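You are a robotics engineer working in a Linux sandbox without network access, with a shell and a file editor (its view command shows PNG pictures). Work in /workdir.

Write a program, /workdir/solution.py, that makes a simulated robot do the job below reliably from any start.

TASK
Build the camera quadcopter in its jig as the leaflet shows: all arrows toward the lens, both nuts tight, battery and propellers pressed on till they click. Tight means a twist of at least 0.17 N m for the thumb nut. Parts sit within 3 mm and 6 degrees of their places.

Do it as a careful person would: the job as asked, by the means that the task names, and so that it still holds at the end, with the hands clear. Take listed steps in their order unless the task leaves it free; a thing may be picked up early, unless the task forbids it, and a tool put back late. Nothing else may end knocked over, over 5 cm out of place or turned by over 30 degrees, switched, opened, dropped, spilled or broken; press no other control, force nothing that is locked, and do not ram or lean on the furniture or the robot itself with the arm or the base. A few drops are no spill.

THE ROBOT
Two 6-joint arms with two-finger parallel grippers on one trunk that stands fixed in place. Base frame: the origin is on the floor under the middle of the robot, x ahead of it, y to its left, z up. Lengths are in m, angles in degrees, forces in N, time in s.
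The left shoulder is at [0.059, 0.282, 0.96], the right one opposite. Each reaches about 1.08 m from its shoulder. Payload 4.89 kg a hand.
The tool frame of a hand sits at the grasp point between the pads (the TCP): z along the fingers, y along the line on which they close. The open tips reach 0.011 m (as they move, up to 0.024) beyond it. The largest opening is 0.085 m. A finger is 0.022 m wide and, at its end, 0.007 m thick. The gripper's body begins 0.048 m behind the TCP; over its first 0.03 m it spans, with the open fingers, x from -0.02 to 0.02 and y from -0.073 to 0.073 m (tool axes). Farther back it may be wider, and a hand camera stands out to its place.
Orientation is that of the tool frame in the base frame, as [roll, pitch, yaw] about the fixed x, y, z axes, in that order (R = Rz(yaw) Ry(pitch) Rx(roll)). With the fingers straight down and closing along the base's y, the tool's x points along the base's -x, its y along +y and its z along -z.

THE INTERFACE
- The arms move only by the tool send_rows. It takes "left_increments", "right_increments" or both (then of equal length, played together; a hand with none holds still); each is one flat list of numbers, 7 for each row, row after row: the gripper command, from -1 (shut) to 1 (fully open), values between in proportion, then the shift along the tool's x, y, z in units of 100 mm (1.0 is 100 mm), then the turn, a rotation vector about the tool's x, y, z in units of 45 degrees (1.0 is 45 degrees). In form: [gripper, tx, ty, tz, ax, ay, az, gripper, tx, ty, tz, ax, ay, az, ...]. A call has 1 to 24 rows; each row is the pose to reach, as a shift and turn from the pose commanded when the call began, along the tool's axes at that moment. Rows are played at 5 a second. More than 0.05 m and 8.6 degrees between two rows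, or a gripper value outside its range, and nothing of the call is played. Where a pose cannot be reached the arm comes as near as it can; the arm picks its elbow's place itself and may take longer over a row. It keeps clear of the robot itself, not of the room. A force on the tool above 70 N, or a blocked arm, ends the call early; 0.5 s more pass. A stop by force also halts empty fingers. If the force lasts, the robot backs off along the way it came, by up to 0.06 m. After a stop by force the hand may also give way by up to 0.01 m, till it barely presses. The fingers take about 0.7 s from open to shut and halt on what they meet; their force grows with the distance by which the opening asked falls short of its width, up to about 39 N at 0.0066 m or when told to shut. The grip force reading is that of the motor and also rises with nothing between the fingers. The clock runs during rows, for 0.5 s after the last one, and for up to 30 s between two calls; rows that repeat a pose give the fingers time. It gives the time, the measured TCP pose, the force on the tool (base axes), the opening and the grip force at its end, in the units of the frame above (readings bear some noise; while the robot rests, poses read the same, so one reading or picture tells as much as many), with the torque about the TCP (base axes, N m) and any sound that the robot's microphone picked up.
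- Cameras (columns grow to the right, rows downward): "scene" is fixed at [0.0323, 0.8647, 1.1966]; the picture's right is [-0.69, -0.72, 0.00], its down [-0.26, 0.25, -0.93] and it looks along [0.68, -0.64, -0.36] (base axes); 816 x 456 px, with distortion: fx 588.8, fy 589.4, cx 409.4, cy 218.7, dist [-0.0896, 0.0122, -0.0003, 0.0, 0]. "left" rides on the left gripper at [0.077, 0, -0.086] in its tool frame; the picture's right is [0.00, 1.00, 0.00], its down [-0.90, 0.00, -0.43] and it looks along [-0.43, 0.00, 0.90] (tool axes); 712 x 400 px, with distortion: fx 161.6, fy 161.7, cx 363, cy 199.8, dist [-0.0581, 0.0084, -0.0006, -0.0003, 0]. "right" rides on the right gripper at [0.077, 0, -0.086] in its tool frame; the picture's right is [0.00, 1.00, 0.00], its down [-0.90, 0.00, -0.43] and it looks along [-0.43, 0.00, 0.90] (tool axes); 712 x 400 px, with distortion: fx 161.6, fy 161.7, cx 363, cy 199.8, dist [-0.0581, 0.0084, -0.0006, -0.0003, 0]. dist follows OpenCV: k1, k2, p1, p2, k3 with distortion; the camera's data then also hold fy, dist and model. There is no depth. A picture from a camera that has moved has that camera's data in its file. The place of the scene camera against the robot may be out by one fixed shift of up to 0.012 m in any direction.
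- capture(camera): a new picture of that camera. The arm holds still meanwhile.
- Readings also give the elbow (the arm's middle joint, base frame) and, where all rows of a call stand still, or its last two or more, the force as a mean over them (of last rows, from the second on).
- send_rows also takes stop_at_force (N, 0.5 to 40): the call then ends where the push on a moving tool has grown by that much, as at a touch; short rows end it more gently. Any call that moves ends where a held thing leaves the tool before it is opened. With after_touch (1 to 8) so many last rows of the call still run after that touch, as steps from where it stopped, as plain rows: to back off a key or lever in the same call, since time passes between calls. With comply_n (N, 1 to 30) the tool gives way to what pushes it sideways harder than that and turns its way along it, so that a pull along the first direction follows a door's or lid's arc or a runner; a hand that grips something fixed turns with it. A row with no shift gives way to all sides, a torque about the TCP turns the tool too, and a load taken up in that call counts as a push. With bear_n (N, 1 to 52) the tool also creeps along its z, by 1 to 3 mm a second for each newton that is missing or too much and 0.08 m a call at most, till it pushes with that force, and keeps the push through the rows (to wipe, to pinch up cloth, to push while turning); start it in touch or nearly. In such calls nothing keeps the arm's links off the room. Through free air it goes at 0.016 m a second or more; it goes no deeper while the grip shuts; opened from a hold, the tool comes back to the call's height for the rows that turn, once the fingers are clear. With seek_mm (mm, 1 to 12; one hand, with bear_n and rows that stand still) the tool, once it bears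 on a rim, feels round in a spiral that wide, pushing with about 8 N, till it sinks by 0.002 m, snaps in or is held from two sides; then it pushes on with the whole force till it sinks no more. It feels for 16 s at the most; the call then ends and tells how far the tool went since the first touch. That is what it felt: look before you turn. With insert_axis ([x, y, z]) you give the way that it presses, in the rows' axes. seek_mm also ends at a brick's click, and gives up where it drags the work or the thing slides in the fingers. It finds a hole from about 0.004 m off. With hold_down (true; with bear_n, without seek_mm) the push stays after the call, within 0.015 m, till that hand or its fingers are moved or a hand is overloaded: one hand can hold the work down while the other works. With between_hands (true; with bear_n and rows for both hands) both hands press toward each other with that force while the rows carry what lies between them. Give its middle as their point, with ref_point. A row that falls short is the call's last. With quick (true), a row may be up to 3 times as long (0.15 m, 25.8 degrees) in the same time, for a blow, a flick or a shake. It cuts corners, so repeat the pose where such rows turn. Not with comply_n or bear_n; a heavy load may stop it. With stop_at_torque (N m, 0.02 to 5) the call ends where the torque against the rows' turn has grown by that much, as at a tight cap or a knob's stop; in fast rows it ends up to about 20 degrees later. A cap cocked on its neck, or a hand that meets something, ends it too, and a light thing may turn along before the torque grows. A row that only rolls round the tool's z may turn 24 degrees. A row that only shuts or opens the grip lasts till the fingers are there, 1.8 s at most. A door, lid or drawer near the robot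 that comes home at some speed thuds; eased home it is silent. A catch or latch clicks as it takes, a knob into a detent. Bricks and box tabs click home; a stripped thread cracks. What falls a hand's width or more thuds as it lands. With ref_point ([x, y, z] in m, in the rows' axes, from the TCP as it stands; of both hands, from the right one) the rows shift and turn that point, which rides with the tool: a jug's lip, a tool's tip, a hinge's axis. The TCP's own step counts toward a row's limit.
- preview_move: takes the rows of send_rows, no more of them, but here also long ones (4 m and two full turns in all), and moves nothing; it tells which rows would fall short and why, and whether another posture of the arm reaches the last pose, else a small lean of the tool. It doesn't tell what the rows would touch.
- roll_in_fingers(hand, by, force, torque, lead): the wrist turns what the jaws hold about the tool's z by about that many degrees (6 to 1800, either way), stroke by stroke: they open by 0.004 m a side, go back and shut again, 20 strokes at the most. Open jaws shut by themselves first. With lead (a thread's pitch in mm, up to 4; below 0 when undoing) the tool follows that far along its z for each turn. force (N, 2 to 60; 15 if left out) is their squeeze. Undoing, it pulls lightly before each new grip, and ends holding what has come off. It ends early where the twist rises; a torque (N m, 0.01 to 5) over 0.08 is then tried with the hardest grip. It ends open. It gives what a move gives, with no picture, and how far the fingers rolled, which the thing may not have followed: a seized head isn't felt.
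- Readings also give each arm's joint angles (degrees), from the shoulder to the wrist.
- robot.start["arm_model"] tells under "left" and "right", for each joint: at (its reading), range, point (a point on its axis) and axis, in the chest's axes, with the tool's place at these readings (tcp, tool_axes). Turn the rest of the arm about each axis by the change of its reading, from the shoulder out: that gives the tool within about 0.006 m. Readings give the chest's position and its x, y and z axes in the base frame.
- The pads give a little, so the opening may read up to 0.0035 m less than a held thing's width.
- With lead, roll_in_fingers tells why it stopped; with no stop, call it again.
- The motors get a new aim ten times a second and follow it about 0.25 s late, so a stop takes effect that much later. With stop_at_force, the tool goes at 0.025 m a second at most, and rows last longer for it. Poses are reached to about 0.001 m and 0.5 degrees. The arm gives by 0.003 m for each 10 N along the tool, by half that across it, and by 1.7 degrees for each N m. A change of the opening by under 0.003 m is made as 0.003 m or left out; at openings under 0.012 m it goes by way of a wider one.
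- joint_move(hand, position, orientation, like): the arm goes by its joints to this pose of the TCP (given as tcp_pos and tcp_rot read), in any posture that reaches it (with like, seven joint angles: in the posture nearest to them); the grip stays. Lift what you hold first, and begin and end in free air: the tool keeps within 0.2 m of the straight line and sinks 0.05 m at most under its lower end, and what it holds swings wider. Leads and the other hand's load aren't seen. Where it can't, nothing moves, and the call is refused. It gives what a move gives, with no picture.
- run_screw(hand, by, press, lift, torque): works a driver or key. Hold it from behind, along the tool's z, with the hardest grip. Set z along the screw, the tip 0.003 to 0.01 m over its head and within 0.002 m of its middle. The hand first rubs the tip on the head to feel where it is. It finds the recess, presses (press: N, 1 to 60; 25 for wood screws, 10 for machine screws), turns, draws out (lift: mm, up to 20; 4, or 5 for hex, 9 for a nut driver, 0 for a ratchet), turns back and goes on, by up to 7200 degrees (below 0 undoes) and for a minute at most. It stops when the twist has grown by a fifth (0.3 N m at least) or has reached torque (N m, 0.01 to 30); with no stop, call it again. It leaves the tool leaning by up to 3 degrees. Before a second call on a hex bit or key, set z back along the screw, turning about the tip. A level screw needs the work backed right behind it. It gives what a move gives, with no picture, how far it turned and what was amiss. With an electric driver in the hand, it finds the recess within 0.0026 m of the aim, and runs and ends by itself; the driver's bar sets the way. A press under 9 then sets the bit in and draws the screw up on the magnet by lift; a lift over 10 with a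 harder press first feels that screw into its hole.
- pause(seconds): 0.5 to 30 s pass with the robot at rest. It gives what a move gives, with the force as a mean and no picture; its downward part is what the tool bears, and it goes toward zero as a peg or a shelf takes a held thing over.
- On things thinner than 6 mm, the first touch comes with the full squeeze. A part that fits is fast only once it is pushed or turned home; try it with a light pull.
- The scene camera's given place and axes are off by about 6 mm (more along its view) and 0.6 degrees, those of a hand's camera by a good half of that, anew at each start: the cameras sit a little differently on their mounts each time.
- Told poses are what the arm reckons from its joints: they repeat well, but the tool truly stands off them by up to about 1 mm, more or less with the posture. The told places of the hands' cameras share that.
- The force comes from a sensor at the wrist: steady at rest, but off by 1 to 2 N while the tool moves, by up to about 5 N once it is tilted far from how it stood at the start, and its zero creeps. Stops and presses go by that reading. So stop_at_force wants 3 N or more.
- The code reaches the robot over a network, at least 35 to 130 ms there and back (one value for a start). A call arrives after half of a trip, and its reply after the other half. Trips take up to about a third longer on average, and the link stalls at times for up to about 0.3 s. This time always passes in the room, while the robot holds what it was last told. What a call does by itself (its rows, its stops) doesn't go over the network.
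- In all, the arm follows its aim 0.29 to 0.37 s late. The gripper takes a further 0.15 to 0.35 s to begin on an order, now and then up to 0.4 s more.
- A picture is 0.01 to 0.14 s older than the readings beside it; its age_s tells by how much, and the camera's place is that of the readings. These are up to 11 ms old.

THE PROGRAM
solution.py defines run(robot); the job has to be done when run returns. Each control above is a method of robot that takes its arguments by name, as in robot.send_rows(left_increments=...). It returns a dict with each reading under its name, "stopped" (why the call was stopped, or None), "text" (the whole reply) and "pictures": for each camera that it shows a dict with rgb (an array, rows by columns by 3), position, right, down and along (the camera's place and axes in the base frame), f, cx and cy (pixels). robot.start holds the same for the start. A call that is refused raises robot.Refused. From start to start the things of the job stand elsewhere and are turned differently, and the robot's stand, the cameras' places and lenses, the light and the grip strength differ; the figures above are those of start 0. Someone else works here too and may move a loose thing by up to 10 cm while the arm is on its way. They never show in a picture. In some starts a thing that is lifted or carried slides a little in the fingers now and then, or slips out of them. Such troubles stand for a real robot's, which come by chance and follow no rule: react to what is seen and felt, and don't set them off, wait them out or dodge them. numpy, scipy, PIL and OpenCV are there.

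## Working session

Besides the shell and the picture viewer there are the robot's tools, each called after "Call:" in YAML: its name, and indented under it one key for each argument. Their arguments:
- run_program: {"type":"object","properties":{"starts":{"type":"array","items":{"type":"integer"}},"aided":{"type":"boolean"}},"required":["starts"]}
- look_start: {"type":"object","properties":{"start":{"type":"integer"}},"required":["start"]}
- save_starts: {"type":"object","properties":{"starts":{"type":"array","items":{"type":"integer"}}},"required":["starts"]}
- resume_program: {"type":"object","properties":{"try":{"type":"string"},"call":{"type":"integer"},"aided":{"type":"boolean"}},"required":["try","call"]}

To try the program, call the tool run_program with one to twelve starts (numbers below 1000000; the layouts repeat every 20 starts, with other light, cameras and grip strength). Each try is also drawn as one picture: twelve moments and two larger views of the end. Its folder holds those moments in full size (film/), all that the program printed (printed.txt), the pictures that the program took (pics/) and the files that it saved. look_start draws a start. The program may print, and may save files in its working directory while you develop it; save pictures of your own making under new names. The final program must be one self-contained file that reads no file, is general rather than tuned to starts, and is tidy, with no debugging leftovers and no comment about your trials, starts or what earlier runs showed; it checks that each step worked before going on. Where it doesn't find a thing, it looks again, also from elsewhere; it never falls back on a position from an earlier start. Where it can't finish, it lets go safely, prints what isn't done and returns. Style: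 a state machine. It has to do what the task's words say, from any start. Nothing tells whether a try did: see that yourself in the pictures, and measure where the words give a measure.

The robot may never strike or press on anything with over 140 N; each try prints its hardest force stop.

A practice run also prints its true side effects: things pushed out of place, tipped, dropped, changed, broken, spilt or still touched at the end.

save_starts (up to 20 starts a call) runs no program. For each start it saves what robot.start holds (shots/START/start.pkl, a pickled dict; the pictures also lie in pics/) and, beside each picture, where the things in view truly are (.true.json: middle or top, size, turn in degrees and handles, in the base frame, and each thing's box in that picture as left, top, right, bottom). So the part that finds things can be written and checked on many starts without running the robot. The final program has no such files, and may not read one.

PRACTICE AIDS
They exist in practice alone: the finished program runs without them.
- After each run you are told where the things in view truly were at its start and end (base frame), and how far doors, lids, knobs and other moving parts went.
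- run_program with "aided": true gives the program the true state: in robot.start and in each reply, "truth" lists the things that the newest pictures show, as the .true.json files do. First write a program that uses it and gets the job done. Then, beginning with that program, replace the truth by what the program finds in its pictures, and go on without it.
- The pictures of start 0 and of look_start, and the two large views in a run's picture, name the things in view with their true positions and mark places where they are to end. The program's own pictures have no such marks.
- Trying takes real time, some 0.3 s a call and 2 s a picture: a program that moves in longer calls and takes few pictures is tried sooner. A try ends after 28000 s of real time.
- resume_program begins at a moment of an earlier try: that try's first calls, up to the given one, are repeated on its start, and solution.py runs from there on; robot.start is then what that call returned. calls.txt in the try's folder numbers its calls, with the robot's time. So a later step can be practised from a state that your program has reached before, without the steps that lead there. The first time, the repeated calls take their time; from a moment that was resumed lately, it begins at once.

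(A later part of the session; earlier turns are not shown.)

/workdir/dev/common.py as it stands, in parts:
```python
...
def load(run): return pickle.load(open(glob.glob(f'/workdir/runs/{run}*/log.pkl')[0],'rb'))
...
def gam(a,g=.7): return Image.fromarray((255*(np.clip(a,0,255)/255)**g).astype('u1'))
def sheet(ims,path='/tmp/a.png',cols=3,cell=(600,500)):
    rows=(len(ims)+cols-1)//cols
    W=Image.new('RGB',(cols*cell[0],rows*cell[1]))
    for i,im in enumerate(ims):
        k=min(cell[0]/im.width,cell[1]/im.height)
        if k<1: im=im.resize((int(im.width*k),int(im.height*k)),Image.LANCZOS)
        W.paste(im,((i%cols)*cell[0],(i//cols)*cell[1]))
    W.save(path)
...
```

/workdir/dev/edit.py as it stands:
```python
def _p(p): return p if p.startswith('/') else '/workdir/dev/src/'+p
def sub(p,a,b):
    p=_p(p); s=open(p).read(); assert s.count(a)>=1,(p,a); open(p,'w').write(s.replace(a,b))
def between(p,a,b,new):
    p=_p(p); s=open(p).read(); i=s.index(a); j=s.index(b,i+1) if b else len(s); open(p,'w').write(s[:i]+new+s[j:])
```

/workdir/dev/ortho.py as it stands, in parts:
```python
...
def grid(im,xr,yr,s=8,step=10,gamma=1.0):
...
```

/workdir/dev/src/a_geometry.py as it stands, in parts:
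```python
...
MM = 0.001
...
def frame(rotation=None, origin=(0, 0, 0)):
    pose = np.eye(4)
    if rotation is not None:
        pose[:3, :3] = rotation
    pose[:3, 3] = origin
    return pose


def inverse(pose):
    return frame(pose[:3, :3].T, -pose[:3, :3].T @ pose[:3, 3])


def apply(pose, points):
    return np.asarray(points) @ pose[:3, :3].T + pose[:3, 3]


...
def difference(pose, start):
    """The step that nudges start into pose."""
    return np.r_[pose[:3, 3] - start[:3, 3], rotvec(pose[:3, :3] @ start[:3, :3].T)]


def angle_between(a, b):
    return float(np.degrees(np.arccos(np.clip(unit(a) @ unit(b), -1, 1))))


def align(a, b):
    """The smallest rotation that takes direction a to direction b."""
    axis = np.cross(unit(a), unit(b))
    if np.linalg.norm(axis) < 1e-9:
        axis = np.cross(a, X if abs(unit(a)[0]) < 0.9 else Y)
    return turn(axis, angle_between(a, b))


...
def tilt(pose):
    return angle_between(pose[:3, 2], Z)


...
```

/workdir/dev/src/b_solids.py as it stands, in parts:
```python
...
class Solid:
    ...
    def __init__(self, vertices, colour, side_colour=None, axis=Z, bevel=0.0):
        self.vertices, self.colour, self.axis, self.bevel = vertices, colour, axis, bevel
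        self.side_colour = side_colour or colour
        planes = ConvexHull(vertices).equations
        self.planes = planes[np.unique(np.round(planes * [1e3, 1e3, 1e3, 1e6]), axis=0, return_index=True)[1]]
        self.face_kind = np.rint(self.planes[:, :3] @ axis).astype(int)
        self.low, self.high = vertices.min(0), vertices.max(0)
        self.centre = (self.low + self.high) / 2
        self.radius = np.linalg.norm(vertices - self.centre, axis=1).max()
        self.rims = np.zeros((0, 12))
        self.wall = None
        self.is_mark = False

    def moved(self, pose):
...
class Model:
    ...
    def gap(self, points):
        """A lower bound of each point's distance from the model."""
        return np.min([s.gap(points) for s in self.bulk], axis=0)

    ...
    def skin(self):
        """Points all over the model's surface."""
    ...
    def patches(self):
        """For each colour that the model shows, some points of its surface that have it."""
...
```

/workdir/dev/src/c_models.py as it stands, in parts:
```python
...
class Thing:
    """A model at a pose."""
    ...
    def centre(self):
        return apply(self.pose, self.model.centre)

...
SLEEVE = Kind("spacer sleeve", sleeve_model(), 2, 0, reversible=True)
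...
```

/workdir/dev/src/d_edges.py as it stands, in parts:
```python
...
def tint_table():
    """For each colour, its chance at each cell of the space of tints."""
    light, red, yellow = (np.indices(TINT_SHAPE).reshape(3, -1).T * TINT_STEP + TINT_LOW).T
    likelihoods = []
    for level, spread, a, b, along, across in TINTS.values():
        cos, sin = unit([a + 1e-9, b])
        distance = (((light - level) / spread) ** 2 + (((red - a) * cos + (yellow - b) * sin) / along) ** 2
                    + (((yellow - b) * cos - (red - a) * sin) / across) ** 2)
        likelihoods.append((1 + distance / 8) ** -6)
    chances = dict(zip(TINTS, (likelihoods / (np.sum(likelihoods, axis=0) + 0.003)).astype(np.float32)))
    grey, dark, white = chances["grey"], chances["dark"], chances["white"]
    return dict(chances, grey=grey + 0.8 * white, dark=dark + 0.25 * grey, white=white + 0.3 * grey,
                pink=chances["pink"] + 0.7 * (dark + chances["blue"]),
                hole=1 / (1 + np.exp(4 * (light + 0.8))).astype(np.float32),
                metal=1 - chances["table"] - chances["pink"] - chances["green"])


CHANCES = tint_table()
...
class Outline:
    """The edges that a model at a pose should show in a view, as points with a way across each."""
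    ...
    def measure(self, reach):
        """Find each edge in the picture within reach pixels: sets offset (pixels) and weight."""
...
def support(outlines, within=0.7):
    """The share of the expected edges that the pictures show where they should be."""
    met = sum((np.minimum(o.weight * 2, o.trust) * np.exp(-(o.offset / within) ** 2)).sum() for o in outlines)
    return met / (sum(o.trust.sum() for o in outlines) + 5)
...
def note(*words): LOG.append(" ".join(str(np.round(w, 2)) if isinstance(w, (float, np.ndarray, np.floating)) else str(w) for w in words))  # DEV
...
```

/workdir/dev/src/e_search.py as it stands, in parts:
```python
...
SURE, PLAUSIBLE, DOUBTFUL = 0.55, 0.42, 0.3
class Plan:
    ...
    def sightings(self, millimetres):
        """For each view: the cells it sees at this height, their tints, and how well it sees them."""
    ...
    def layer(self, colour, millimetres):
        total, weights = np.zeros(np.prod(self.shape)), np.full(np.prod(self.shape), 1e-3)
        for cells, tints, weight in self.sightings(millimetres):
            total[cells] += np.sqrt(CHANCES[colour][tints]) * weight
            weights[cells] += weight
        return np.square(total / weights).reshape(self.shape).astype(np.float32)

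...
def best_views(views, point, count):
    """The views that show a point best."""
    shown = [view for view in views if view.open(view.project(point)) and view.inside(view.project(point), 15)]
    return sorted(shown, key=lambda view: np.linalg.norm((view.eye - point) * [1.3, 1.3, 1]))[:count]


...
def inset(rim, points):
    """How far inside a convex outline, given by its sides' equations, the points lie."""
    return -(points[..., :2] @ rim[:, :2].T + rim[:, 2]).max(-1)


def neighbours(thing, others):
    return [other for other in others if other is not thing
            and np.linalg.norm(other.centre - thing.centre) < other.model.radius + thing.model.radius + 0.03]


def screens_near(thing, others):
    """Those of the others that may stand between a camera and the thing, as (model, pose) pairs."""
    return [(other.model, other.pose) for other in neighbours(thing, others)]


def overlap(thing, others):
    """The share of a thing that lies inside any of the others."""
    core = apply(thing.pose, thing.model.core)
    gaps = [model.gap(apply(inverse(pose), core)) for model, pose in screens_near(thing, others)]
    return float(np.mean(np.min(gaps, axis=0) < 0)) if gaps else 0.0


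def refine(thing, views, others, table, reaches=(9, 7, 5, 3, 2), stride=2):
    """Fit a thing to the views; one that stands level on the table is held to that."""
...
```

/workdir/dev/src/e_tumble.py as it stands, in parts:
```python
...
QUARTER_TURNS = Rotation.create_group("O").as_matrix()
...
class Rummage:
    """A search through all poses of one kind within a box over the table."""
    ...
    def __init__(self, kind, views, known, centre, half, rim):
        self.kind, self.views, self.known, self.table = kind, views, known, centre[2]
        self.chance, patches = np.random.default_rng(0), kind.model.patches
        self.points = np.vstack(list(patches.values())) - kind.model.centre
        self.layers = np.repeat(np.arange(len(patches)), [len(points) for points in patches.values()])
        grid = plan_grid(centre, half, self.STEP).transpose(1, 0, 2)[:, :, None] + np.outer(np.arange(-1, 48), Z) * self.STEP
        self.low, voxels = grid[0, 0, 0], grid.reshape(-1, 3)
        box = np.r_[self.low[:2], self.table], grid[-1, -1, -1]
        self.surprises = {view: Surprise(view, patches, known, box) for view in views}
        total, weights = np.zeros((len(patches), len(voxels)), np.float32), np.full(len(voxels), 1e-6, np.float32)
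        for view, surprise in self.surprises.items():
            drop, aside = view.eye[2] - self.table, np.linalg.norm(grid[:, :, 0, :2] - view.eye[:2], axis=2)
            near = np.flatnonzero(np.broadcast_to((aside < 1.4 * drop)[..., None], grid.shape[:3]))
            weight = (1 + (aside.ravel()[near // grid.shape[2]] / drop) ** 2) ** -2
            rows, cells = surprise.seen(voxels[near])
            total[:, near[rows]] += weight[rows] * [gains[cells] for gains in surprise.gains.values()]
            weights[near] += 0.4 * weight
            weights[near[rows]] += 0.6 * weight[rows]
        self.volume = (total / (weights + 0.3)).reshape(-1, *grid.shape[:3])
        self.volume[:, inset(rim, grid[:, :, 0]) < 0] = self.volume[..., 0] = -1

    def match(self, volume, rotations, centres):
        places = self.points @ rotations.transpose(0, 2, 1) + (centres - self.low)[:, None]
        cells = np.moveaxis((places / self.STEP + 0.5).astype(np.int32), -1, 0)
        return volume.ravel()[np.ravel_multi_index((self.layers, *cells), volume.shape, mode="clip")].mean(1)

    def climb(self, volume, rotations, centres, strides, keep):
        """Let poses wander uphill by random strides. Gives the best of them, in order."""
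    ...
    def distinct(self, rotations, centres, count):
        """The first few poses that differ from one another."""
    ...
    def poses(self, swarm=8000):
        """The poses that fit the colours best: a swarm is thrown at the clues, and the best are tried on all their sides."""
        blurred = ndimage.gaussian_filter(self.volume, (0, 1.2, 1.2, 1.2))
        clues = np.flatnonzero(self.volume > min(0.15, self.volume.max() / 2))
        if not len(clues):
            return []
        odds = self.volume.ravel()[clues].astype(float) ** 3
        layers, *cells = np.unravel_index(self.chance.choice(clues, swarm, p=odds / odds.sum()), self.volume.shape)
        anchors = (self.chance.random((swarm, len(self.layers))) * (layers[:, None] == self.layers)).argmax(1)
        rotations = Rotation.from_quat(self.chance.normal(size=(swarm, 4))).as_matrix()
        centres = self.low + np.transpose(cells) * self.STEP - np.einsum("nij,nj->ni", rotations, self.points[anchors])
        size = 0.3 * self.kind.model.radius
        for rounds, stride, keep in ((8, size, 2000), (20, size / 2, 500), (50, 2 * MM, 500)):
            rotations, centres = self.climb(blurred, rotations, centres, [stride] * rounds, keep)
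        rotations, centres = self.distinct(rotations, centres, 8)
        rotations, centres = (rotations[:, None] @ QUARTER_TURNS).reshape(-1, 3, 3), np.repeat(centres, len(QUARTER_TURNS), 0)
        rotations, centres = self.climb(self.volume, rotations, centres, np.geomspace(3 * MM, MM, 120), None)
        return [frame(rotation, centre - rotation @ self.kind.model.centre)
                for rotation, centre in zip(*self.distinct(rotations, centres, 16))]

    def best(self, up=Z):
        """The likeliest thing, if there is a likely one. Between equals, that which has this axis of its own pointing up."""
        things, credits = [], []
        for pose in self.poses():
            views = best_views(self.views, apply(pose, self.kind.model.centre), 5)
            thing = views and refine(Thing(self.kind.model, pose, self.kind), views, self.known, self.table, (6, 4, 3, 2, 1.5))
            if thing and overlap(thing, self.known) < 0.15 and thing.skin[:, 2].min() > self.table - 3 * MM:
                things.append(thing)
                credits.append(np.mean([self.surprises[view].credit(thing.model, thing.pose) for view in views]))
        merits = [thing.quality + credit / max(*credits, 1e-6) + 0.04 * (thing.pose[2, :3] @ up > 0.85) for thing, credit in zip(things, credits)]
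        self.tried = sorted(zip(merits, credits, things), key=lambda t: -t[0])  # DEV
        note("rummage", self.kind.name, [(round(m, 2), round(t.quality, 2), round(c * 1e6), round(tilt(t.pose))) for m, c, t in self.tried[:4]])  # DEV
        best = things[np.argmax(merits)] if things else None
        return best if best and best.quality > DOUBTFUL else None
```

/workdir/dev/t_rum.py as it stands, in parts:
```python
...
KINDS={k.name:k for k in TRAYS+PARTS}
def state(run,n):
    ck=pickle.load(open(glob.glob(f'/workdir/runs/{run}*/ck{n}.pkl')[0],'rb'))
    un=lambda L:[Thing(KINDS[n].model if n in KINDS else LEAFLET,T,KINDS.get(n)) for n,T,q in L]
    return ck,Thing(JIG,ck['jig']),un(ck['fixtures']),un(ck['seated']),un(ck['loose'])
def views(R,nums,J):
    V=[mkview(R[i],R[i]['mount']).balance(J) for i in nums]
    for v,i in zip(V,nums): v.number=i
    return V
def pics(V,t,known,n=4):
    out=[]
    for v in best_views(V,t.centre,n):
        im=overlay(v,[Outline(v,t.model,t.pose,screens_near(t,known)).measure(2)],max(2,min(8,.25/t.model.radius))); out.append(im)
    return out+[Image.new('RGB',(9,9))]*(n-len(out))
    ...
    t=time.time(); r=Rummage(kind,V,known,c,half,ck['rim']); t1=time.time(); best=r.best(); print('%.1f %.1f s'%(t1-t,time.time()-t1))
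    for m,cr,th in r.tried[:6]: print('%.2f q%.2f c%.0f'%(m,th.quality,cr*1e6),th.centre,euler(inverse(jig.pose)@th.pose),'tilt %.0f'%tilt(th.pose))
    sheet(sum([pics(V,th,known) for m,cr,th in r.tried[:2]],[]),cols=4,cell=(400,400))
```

```bash
cd /workdir; python dev/t_rum.py 014_start65 157 clamp 63-66; python dev/t_rum.py 014_start74 198 clamp 80-83; python dev/t_rum.py 013_start60 372 top 126-129;  python dev/t_rum.py 013_start60 440 thumb 147-150; python dev/t_rum.py 013_start60 461 thumb 151-155; python dev/t_rum.py 013_start60 490 thumb 162-164
```

```text
1.7 0.4 s
1.5 1.5 s
1.62 q0.59 c3094 [ 0.769 -0.     0.781] [-0.89  0.07 28.58 -1.07  0.01  0.33] tilt 1
1.62 q0.59 c3093 [ 0.769 -0.     0.781] [-0.89  0.08 28.58 -1.13  0.01  0.32] tilt 1
1.62 q0.82 c2478 [0.769 0.002 0.768] [ -0.99   0.91  39.42 165.95   1.33   0.26] tilt 166
1.62 q0.58 c3107 [ 0.769 -0.     0.781] [-0.76  0.02 28.27 -0.26 -0.25  0.39] tilt 0
1.48 q0.44 c3098 [ 0.769 -0.001  0.78 ] [-0.74 -0.36 27.73 -4.57 -0.32  0.54] tilt 5
1.18 q0.51 c2090 [0.77  0.    0.772] [  -2.38   -4.26   42.98 -159.99    0.46    0.36] tilt 160
1.4 1.4 s
-973.27 q0.07 c-973 [0.779 0.112 0.809] [ -2.34  47.18  64.54 -19.14   2.76 -86.51] tilt 19
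-1063.34 q0.07 c-1063 [0.773 0.105 0.808] [ 2.98 36.48 63.61 16.69  2.85 75.41] tilt 17
-1079.48 q0.08 c-1080 [0.786 0.116 0.805] [  -5.35   25.47   71.06 -166.42   -0.94   85.94] tilt 166
-1101.02 q0.09 c-1101 [0.777 0.117 0.803] [  4.48  40.97  69.9  165.48   1.61 -96.61] tilt 165
-1168.02 q0.07 c-1168 [0.771 0.14  0.792] [  7.8   18.58  46.67  -6.46  -2.17 -91.02] tilt 7
-1174.91 q0.06 c-1175 [0.772 0.131 0.796] [   9.41    9.38   61.28 -169.79   -7.39   92.55] tilt 167
1.3 0.5 s
1.80 q0.81 c291 [ 0.76  -0.234  0.751] [ 17.41 376.77  11.51 -54.16 -83.11 -46.66] tilt 86
1.75 q0.75 c293 [ 0.76  -0.233  0.752] [ 17.02 376.63  12.13 -84.46  73.18  -8.45] tilt 88
1.60 q0.63 c285 [ 0.759 -0.237  0.751] [ 20.7  393.68  12.02  87.97 -52.68  -8.96] tilt 89
1.56 q0.59 c284 [ 0.759 -0.236  0.753] [ 19.71 392.84  13.88 -92.79  64.83 173.14] tilt 91
1.37 q0.48 c261 [ 0.759 -0.236  0.753] [  22.14  388.88   19.61  178.47  -35.31 -126.25] tilt 145
1.36 q0.47 c259 [ 0.759 -0.234  0.752] [ 21.67 377.2   10.37 -32.56 -70.72 -38.69] tilt 74
1.2 0.5 s
1.77 q0.77 c281 [ 0.76  -0.233  0.749] [  17.83  376.02   10.34  128.95   87.09 -150.02] tilt 92
1.42 q0.51 c256 [ 0.76  -0.235  0.752] [ 20.25 391.71  11.08  74.61  -4.56  -8.79] tilt 75
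1.42 q0.52 c253 [ 0.76  -0.234  0.753] [  17.86  377.62   15.91 -108.99  -13.54   -4.5 ] tilt 108
1.42 q0.51 c254 [ 0.76  -0.237  0.75 ] [ 18.49 394.11  13.46 109.68 -17.11  -1.09] tilt 109
1.39 q0.49 c253 [ 0.76  -0.234  0.752] [ 21.68 390.76  12.07  42.7  -85.25  24.51] tilt 87
1.37 q0.47 c251 [ 0.76  -0.234  0.752] [ 21.92 390.5   11.6   47.77 -81.94  17.33] tilt 85
0.9 0.6 s
1.75 q0.75 c390 [0.603 0.107 0.746] [ 176.36   42.72   14.    178.32    1.06 -150.06] tilt 178Traceback (most recent call last):
    fh = fp.fileno()
         ^^^^^^^^^
AttributeError: '_idat' object has no attribute 'fileno'

During handling of the above exception, another exception occurred:

Traceback (most recent call last):
  File "/workdir/dev/t_rum.py", line 32, in <module>
    sheet(sum([pics(V,th,known) for m,cr,th in r.tried[:2]],[]),cols=4,cell=(400,400))
    ~~~~~^^^^^^^^^^^^^^^^^^^^^^^^^^^^^^^^^^^^^^^^^^^^^^^^^^^^^^^^^^^^^^^^^^^^^^^^^^^^^
  File "/workdir/dev/common.py", line 17, in sheet
    W.save(path)
    ~~~~~~^^^^^^
ValueError: cannot write empty image
```

```bash
cd /workdir; python - <<'E'
import sys; sys.path[:0]=['/workdir/dev']
from common import *
ims=[]
for run,ns in (('014_start65',(63,65)),('013_start60',(126,128)),('014_start74',(80,82))):
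    R=load(run); ims+=[gam(R[n]['rgb'][:260,130:580]).resize((900,520),Image.BICUBIC) for n in ns]
sheet(ims,cols=2,cell=(900,520))
E
grep -n -A8 "top deck slipped" runs/013_start60/log.txt | cut -c1-200
```

```text
329:SETBACK the top deck slipped out of the fingers
330-== recover t=677 call=381 cpu=35
331-   > 382 pause {'seconds': 1} 
332-== choose t=692 call=392 cpu=36
333-CHECKPOINT 392 seated 10
334-choose top deck fit right 3.93 0 [ 0.84 -0.1   0.76] [0.77 0.15 0.82]
335-== inspect t=692 call=392 cpu=36
336-remeasure top deck 2 [0.69] [-0.03  0.04 -0.42 -0.87  0.44 -0.02] 1.09
337-== choose t=696 call=396 cpu=36
```

View /tmp/a.png

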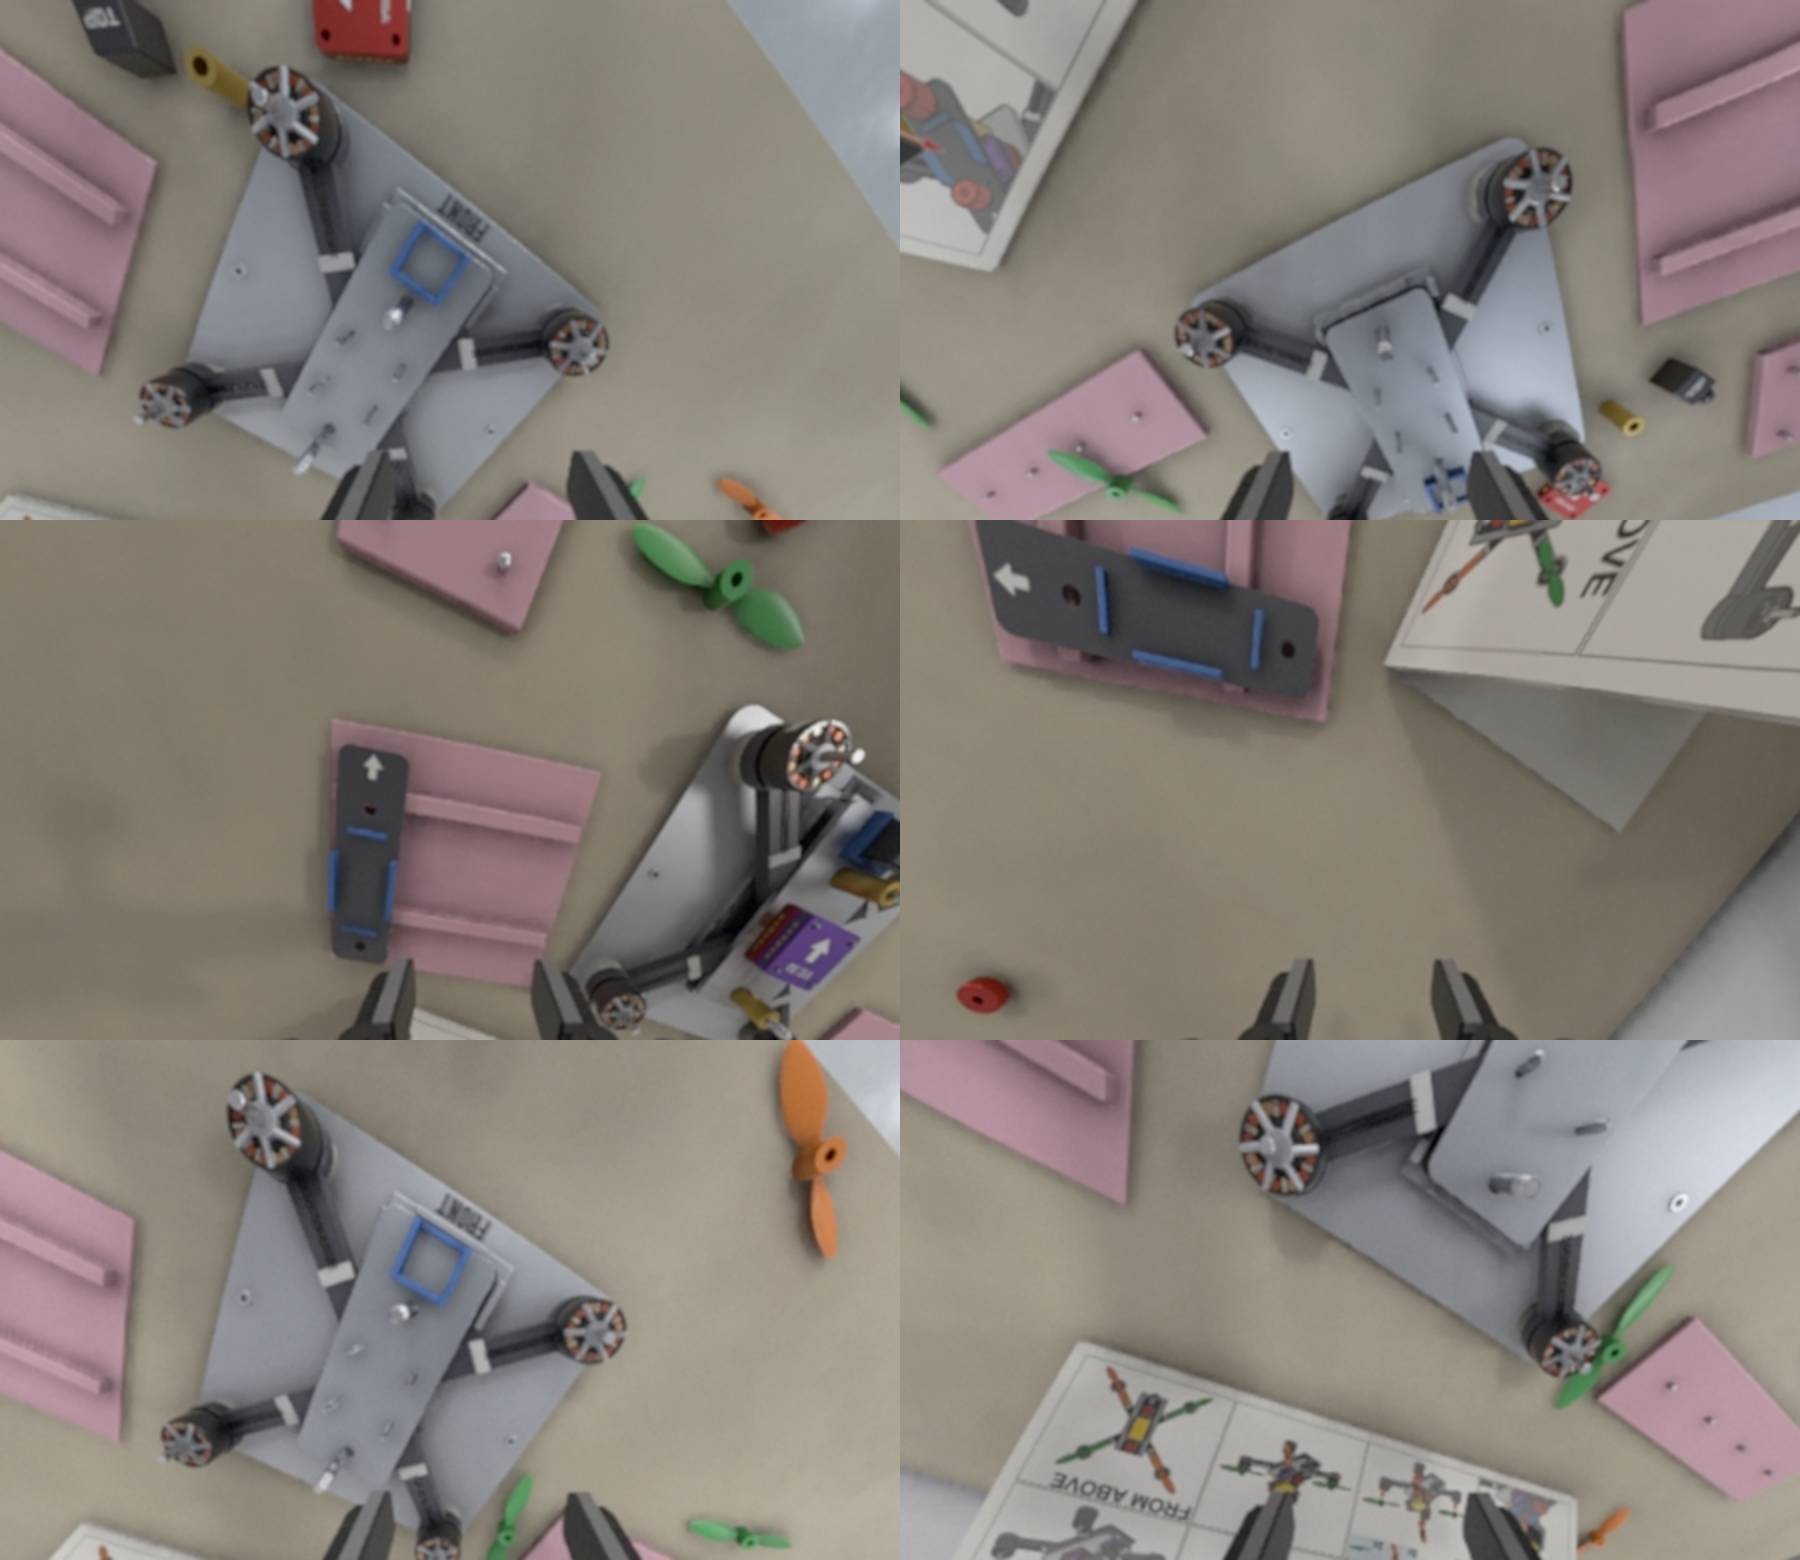

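```bash
cd /workdir; python - <<'E'
import sys; sys.path[:0]=['dev']
from edit import *
sub('d_edges.py','''                pink=chances["pink"] + 0.7 * (dark + chances["blue"]),
''','''                laden=chances["pink"] + 0.7 * (dark + chances["blue"]),
''')
sub('e_search.py','''np.sqrt(CHANCES[colour][tints]) * weight''','''np.sqrt(chance[tints]) * weight''')
sub('e_search.py','''        for cells, tints, weight in self.sightings(millimetres):
''','''        chance = CHANCES["laden" if colour == "pink" else colour]
        for cells, tints, weight in self.sightings(millimetres):
''')
sub('e_tumble.py','''        self.volume[:, inset(rim, grid[:, :, 0]) < 0] = self.volume[..., 0] = -1
''','''        self.volume[:, inset(rim, grid[:, :, 0]) < 0] = -1
        self.volume[:, [0, -1]] = self.volume[:, :, [0, -1]] = self.volume[..., [0, -1]] = -0.5
''')
sub('e_tumble.py','''[thing.quality + credit / max(*credits, 1e-6) + 0.04 * (thing.pose[2, :3] @ up > 0.85) for thing, credit in zip(things, credits)]''',
'''[thing.quality + 2 * credit / max(*credits, 1e-6) - 2 * overlap(thing, self.known) + 0.08 * (thing.pose[2, :3] @ up > 0.85)
                  for thing, credit in zip(things, credits)]''')
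E
python dev/t_rum.py 014_start65 157 clamp 63-66; python dev/t_rum.py 014_start74 198 clamp 80-83 | head -5; python dev/t_rum.py 013_start60 372 top 126-129
```

```text
1.8 1.5 s
2.67 q0.59 c3254 [0.768 0.1   0.781] [ 0.32  0.01 28.95 -0.4  -0.17  0.43] tilt 0
2.67 q0.59 c3252 [0.768 0.1   0.781] [ 0.29  0.01 28.98 -0.14 -0.17  0.45] tilt 0
2.65 q0.57 c3249 [0.768 0.099 0.781] [ 0.32  0.06 29.06 -0.77 -0.06  0.4 ] tilt 1
2.20 q0.70 c2439 [0.769 0.099 0.769] [ -0.85   1.49  40.88 175.05  -0.79   0.76] tilt 175
2.11 q0.35 c2858 [0.776 0.1   0.762] [  16.45   -0.52   34.38  179.67    0.56 -179.27] tilt 179
1.24 q0.11 c1841 [0.768 0.09  0.776] [   1.11    5.94   48.88 -153.12    8.01   -9.02] tilt 152
1.5 1.6 s
2.67 q0.59 c3094 [ 0.769 -0.     0.781] [-0.9   0.07 28.58 -1.06  0.02  0.32] tilt 1
2.67 q0.59 c3090 [ 0.769 -0.     0.781] [-0.91  0.09 28.62 -1.25  0.06  0.3 ] tilt 1
2.26 q0.38 c2793 [0.768 0.002 0.782] [-0.82 -0.04 30.2  12.09  2.69  1.81] tilt 12
1.79 q0.47 c2044 [0.768 0.001 0.773] [   1.04   -4.63   44.74 -162.44    4.98    1.71] tilt 162
1.5 1.8 s
2.75 q0.67 c2684 [ 0.843 -0.104  0.758] [-72.36 252.26  13.19   0.27   0.33  11.02] tilt 0
2.74 q0.66 c2681 [ 0.843 -0.104  0.758] [-72.36 252.23  13.2   -0.07   0.36  11.02] tilt 0
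2.02 q0.33 c2166 [ 0.843 -0.104  0.758] [ -55.02  255.65   13.13   -0.28   -0.36 -168.96] tilt 0
2.02 q0.33 c2165 [ 0.843 -0.104  0.758] [ -55.02  255.64   13.14   -0.     -0.37 -168.97] tilt 0
1.99 q0.44 c2078 [ 0.843 -0.104  0.754] [-72.8  254.72  20.41 158.19   0.23  10.96] tilt 158
1.95 q0.43 c2047 [ 0.843 -0.104  0.754] [ -55.54  258.06   20.37 -158.3    -0.28 -169.05] tilt 158
```

```bash
cd /workdir; cat > dev/t_rum_all.py <<'E'
from t_rum import *
import re
for run in sys.argv[1:]:
    R=load(run); cks=sorted(int(re.findall(r'ck(\d+)',f)[0]) for f in glob.glob(f'/workdir/runs/{run}*/ck*.pkl'))
    S=[state(run,n) for n in cks]; k=0; txt=run
    for tag,g in itertools.groupby(range(len(R)),lambda i:tuple(R[i]['tag'])):
        g=list(g)[:3]
        if tag[0] not in('verify','inspect'): continue
        kind=KINDS[tag[1]]; V=views(R,g,S[0][1].pose); eye=np.mean([v.eye for v in V],0)
        if tag[0]=='verify':
            st=next((s for s in S if len(s[3])==k+1),None)
            if not st or st[3][-1].kind is not kind: continue
            k+=1; part=st[3][-1]
        else:
            c=[(np.linalg.norm((t.centre-eye)[:2]),i,j) for i,s in enumerate(S) if len(s[3])==k for j,t in enumerate(s[4]) if t.kind is kind]
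            if not c: continue
            _,i,j=min(c); st=S[i]; part=st[4][j]
        ck,jig,fx,se,lo=st; known=[t for t in [jig]+fx+se+lo if t is not part]
        r=Rummage(kind,V,known,np.r_[part.centre[:2],jig.pose[2,3]],part.model.radius+.03,ck['rim']); b=r.best(up=-Z if kind is not SLEEVE else Z)
        if not b: txt+=f' | {g[0]}{tag[0][0]}:{kind.name[:6]} NONE'; continue
        def ang(t): return angle_between(t.pose[:3,2],part.pose[:3,2]) if not kind.period else min(np.degrees(np.linalg.norm(difference(t.pose@w,part.pose)[3:])) for w in kind.twins)
        ok=lambda t: ang(t)<20 and np.linalg.norm(t.centre-part.centre)<.006
        good=max([m for m,c,t in r.tried if ok(t)],default=0); bad=max([m for m,c,t in r.tried if not ok(t)],default=0)
        if good-bad<.15: txt+=f' | {g[0]}{tag[0][0]}:{kind.name[:8]} {good:.2f}/{bad:.2f} a{ang(next(t for m,c,t in r.tried if not ok(t))):.0f}'
        else: txt+='.'
    print(txt,flush=True)
E
cd dev; (python t_rum_all.py 014_start70 013_start61 > /tmp/o1 2>&1 &  python t_rum_all.py 014_start69 013_start62 > /tmp/o2 2>&1; wait); cat /tmp/o1 /tmp/o2
```

```text
014_start70. | 35v:motor  NONE......... | 69i:speed co 2.67/2.88 a178 | 74v:speed co 2.78/2.84 a175 | 76i:flight c 2.65/2.51 a180 | 81v:flight c 2.51/2.37 a174 | 83i:flight c 2.76/2.92 a180 | 88v:flight c 2.70/2.76 a180. | 95v:spacer s 0.00/2.32 a20. | 102v:spacer NONE.. | 111i:thumb nu 2.72/2.73 a170 | 116v:thumb nu 0.00/2.53 a177 | 118i:thumb nu 0.00/2.73 a171 | 123v:thumb nu 0.00/2.62 a165 | 125i:battery 2.50/2.62 a178 | 130v:battery 2.52/2.62 a176.. | 140i:green pr 2.71/2.62 a179 | 145v:green pr 2.61/2.50 a166. | 153v:orange p 2.60/2.53 a174. | 161v:green pr 2.59/2.49 a179
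013_start61....... | 56v:motor  NONE.. | 66i:speed co 2.72/2.92 a180 | 71v:speed co 2.82/2.85 a172.. | 80i:flight c 2.67/2.93 a180 | 85v:flight c 2.67/2.76 a174. | 92v:spacer s 0.00/2.33 a37. | 99v:spacer s 0.00/2.42 a12.. | 108i:thumb nu 0.00/2.72 a172 | 113v:thumb nu 0.00/2.61 a165 | 115i:thumb nu 2.72/2.69 a154 | 120v:thumb nu 0.00/2.57 a155 | 122i:battery 2.57/2.72 a179 | 129i:battery 2.66/2.73 a180 | 134i:battery 2.54/2.65 a178 | 141i:battery 2.55/2.68 a179
014_start69 | 30i:orange p 2.81/2.66 a179....... | 60v:motor ar 0.00/2.22 a25.. | 69i:speed co 2.75/2.91 a180 | 74v:speed co 2.78/2.91 a176 | 76i:flight c 2.59/2.71 a172 | 81v:flight c 2.44/2.52 a172 | 83i:flight c 2.75/2.92 a179 | 88v:flight c 2.64/2.73 a178. | 95v:spacer NONE. | 102v:spacer NONE.. | 111i:thumb nu 2.72/2.72 a171 | 116v:thumb nu 0.00/2.45 a152 | 118i:thumb nu 2.67/2.57 a57 | 123i:thumb nu 0.00/2.60 a35 | 128v:thumb nu 0.00/2.68 a169 | 130i:battery 2.60/2.70 a179 | 135v:battery 2.53/2.66 a177 | 137i:orange p 2.76/2.64 a179 | 142v:orange p 0.00/2.34 a27 | 144i:green pr 0.00/2.67 a8 | 151i:green pr 2.68/2.62 a179 | 158i:green pr 2.72/2.71 a176. | 165i:orange p 2.75/2.65 a178 | 170v:orange NONE
013_start62..... | 51v:motor  NONE. | 58v:motor  NONE.. | 67i:speed co 2.71/2.87 a177 | 72v:speed co 2.79/2.85 a179 | 74i:flight NONE. | 87i:flight c 2.76/2.89 a179 | 92v:flight c 2.73/2.76 a180. | 99v:spacer NONE. | 106v:spacer NONE.. | 115i:thumb nu 0.00/2.64 a51 | 120v:thumb nu 0.00/2.63 a163 | 122i:thumb nu 2.74/2.72 a169 | 127i:thumb nu 0.00/2.72 a168 | 130i:thumb nu 0.00/2.72 a175
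```

```bash
cd /workdir; python - <<'E'
import sys; sys.path[:0]=['dev']
from edit import *
between('e_tumble.py','''        rotations, centres = self.distinct(rotations, centres, 8)
''',None,'''        rotations, centres = self.distinct(rotations, centres, 8)
        axis = np.eye(3)[np.abs(rotations[0, 2]).argmax()]
        level = align(rotations[0] @ axis * np.sign(rotations[0, 2] @ axis), Z) @ rotations[0] @ QUARTER_TURNS
        groups = [self.climb(self.volume, level, np.tile(centres[0], (len(level), 1)), [], None),
                  self.climb(self.volume, (rotations[:, None] @ QUARTER_TURNS).reshape(-1, 3, 3),
                             np.repeat(centres, len(level), 0), np.geomspace(3 * MM, MM, 120), None)]
        return [frame(rotation, centre - rotation @ self.kind.model.centre)
                for group in groups for rotation, centre in zip(*self.distinct(*group, 14))]

    def weigh(self, thing, views):
        """The colours and the edges that a thing accounts for, and how far it is from resting on anything."""
        outlines = [Outline(view, thing.model, thing.pose, screens_near(thing, self.known)).measure(1.5) for view in views]
        gap = min([thing.skin[:, 2].min() - self.table] + [other.gap(thing.skin).min() for other in neighbours(thing, self.known)])
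        return (np.mean([self.surprises[view].credit(thing.model, thing.pose) for view in views]),
                (support(outlines) - 0.3) * sum(outline.trust.sum() for outline in outlines) / len(views), abs(gap))

    def best(self, up=Z):
        """The likeliest thing, if there is a likely one. Between equals, that which has this axis of its own pointing up."""
        things, weights = [], []
        for pose in self.poses():
            views = best_views(self.views, apply(pose, self.kind.model.centre), 5)
            thing = views and refine(Thing(self.kind.model, pose, self.kind), views, self.known, self.table, (6, 4, 3, 2, 1.5))
            if thing and thing.quality > DOUBTFUL and overlap(thing, self.known) < 0.15:
                things.append(thing)
                weights.append(self.weigh(thing, views))
        self.tried = []  # DEV
        if not things:
            return None
        colours, edges, gaps = np.transpose(weights)
        merits = (2 * colours / max(colours.max(), 1e-6) + 0.7 * edges / max(edges.max(), 1) - 0.07 * np.minimum(gaps / MM, 5)
                  + [0.08 * (thing.pose[2, :3] @ up > 0.85) for thing in things])
        self.tried = sorted(zip(merits, weights, things), key=lambda t: -t[0])  # DEV
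        note("rummage", self.kind.name, [(round(float(m), 2), round(t.quality, 2), round(c[0] * 1e6), round(tilt(t.pose))) for m, c, t in self.tried[:4]])  # DEV
        return things[merits.argmax()] if colours[merits.argmax()] > 0 else None
''')
sub('e_search.py','''    core = apply(thing.pose, thing.model.core)
    gaps = [model.gap(apply(inverse(pose), core)) for model, pose in screens_near(thing, others)]
''','''    core = apply(thing.pose, thing.model.core)
    gaps = [other.gap(core) for other in neighbours(thing, others)]
''')
sub('b_solids.py','''        """A lower bound of each point's distance from the model."""
        return np.min([s.gap(points) for s in self.bulk], axis=0)''','''        """A lower bound of each point's distance from the model, its thin pins aside."""
        return np.min([s.gap(points) for s in self.bulk if not s.is_pin], axis=0)''')
sub('b_solids.py','''        self.is_mark = False
''','''        self.is_mark, self.is_pin = False, colour == "metal" and np.median(self.high - self.low) < 8 * MM
''')
sub('/workdir/dev/t_rum.py',"print('%.2f q%.2f c%.0f'%(m,th.quality,cr*1e6)","print('%.2f q%.2f c%.0f e%.0f g%.1f'%(m,th.quality,cr[0]*1e6,cr[1],cr[2]*1e3)")
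E
cd dev; (python t_rum_all.py 014_start70 013_start61 > /tmp/o1 2>&1 &  python t_rum_all.py 014_start69 013_start62 > /tmp/o2 2>&1; wait); cat /tmp/o1 /tmp/o2
```

```text
014_start70.................... | 102v:spacer NONE... | 116v:thumb nu 2.65/2.51 a177 | 118i:thumb nu 2.70/2.56 a171 | 123v:thumb nu 2.69/2.58 a175 | 125i:battery 2.66/2.70 a178 | 130v:battery 2.56/2.63 a176........
013_start61....... | 56v:motor ar 0.00/1.94 a171........... | 99v:spacer s -3.27/2.09 a12... | 113v:thumb nu 2.66/2.57 a169.. | 122i:battery 2.69/2.74 a179 | 129i:battery 2.70/2.76 a180 | 134i:battery 2.58/2.66 a178 | 141i:battery 2.57/2.69 a178
014_start69........ | 60v:motor ar 0.00/2.07 a9.... | 76i:flight c 2.66/2.56 a175...... | 102v:spacer s -13.27/2.23 a28... | 116v:thumb nu 2.52/2.58 a152. | 123i:thumb nu 2.69/2.56 a172 | 128v:thumb nu 2.66/2.54 a171 | 130i:battery 2.69/2.72 a179 | 135v:battery 2.59/2.69 a177. | 142v:orange p 0.00/2.64 a27 | 144i:green pr 0.00/2.70 a8.... | 170v:orange p 0.00/2.18 a105
013_start62..... | 51v:motor ar 0.00/2.35 a76. | 58v:motor  NONE.... | 74i:flight NONE...... | 106v:spacer NONE... | 120v:thumb nu 2.69/2.62 a167 | 122i:thumb nu 2.69/2.56 a172 | 127i:thumb nu 2.59/2.49 a169.
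```

```bash
cd /workdir/dev; cat > t_rum_one.py <<'E'
from t_rum import *
import re
ims=[]
for arg in sys.argv[1:]:
    run,g,k=arg.split(':'); g=int(g); k=int(k); R=load(run); cks=sorted(int(re.findall(r'ck(\d+)',f)[0]) for f in glob.glob(f'/workdir/runs/{run}*/ck*.pkl'))
    ck,jig,fx,se,lo=next(s for s in (state(run,n) for n in cks) if len(s[3])==k); part=se[-1]; V=views(R,[g,g+1],jig.pose)
    known=[t for t in [jig]+fx+se+lo if t is not part]
    r=Rummage(part.kind,V,known,np.r_[part.centre[:2],jig.pose[2,3]],part.model.radius+.03,ck['rim']); b=r.best()
    t=refine(Thing(part.model,part.pose,part.kind),V,known,jig.pose[2,3],(6,4,3,2,1.5))
    print(arg,part.kind.name,'true: q',t.quality,r.weigh(t,V),overlap(t,known),'match',r.match(r.volume,part.pose[None,:3,:3],part.centre[None]))
    P=r.poses(); print(' matches',np.round([r.match(r.volume,p[None,:3,:3],apply(p,part.model.centre)[None])[0] for p in P[14:22]],2),[round(np.linalg.norm(apply(p,part.model.centre)-part.centre)*1e3) for p in P[14:22]])
    ims+=pics(V,t,known,1)
    s=r.surprises[V[0]]; g=max(s.gains.items(),key=lambda kv:len(part.model.patches[kv[0]]))[1].reshape(s.shape)
    ims.append(Image.fromarray((127+127*g).astype('u1')).resize((g.shape[1]*2,g.shape[0]*2)))
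sheet(ims,cols=4,cell=(450,450))
E
python t_rum_one.py 013_start62:51:3 013_start62:58:4 013_start62:106:10 014_start69:102:10
```

```text
013_start62:51:3 motor arm true: q 0.3846608634631025 (np.float64(0.0007073867794923273), np.float64(28.519596073239867), np.float64(0.0013527287625710732)) 0.0 match [0.288]
 matches [0.34 0.33 0.32 0.31 0.31 0.31 0.31 0.31] [5, 12, 4, 26, 20, 24, 19, 30]
013_start62:58:4 motor arm true: q 0.4146128094626191 (np.float64(0.0006233056463504019), np.float64(29.040484538979605), np.float64(0.0015879440016883656)) 0.0 match [0.279]
 matches [0.3  0.28 0.27 0.27 0.27 0.27 0.26 0.26] [34, 30, 30, 12, 46, 41, 11, 18]
013_start62:106:10 spacer sleeve true: q 0.5034131106430816 (np.float64(5.980768530437417e-08), np.float64(13.612862196571927), np.float64(0.0016815253694478297)) 0.0 match [0.118]
 matches [0.03 0.03 0.03 0.03 0.02 0.02] [20, 20, 20, 20, 20, 21]
014_start69:102:10 spacer sleeve true: q 0.44699480483085985 (np.float64(-1.2755148172913162e-05), np.float64(9.825610755041554), np.float64(0.0021830529532033153)) 0.0 match [0.004]
 matches [0.07 0.07 0.07 0.07 0.07 0.07] [17, 19, 15, 20, 7, 11]
```

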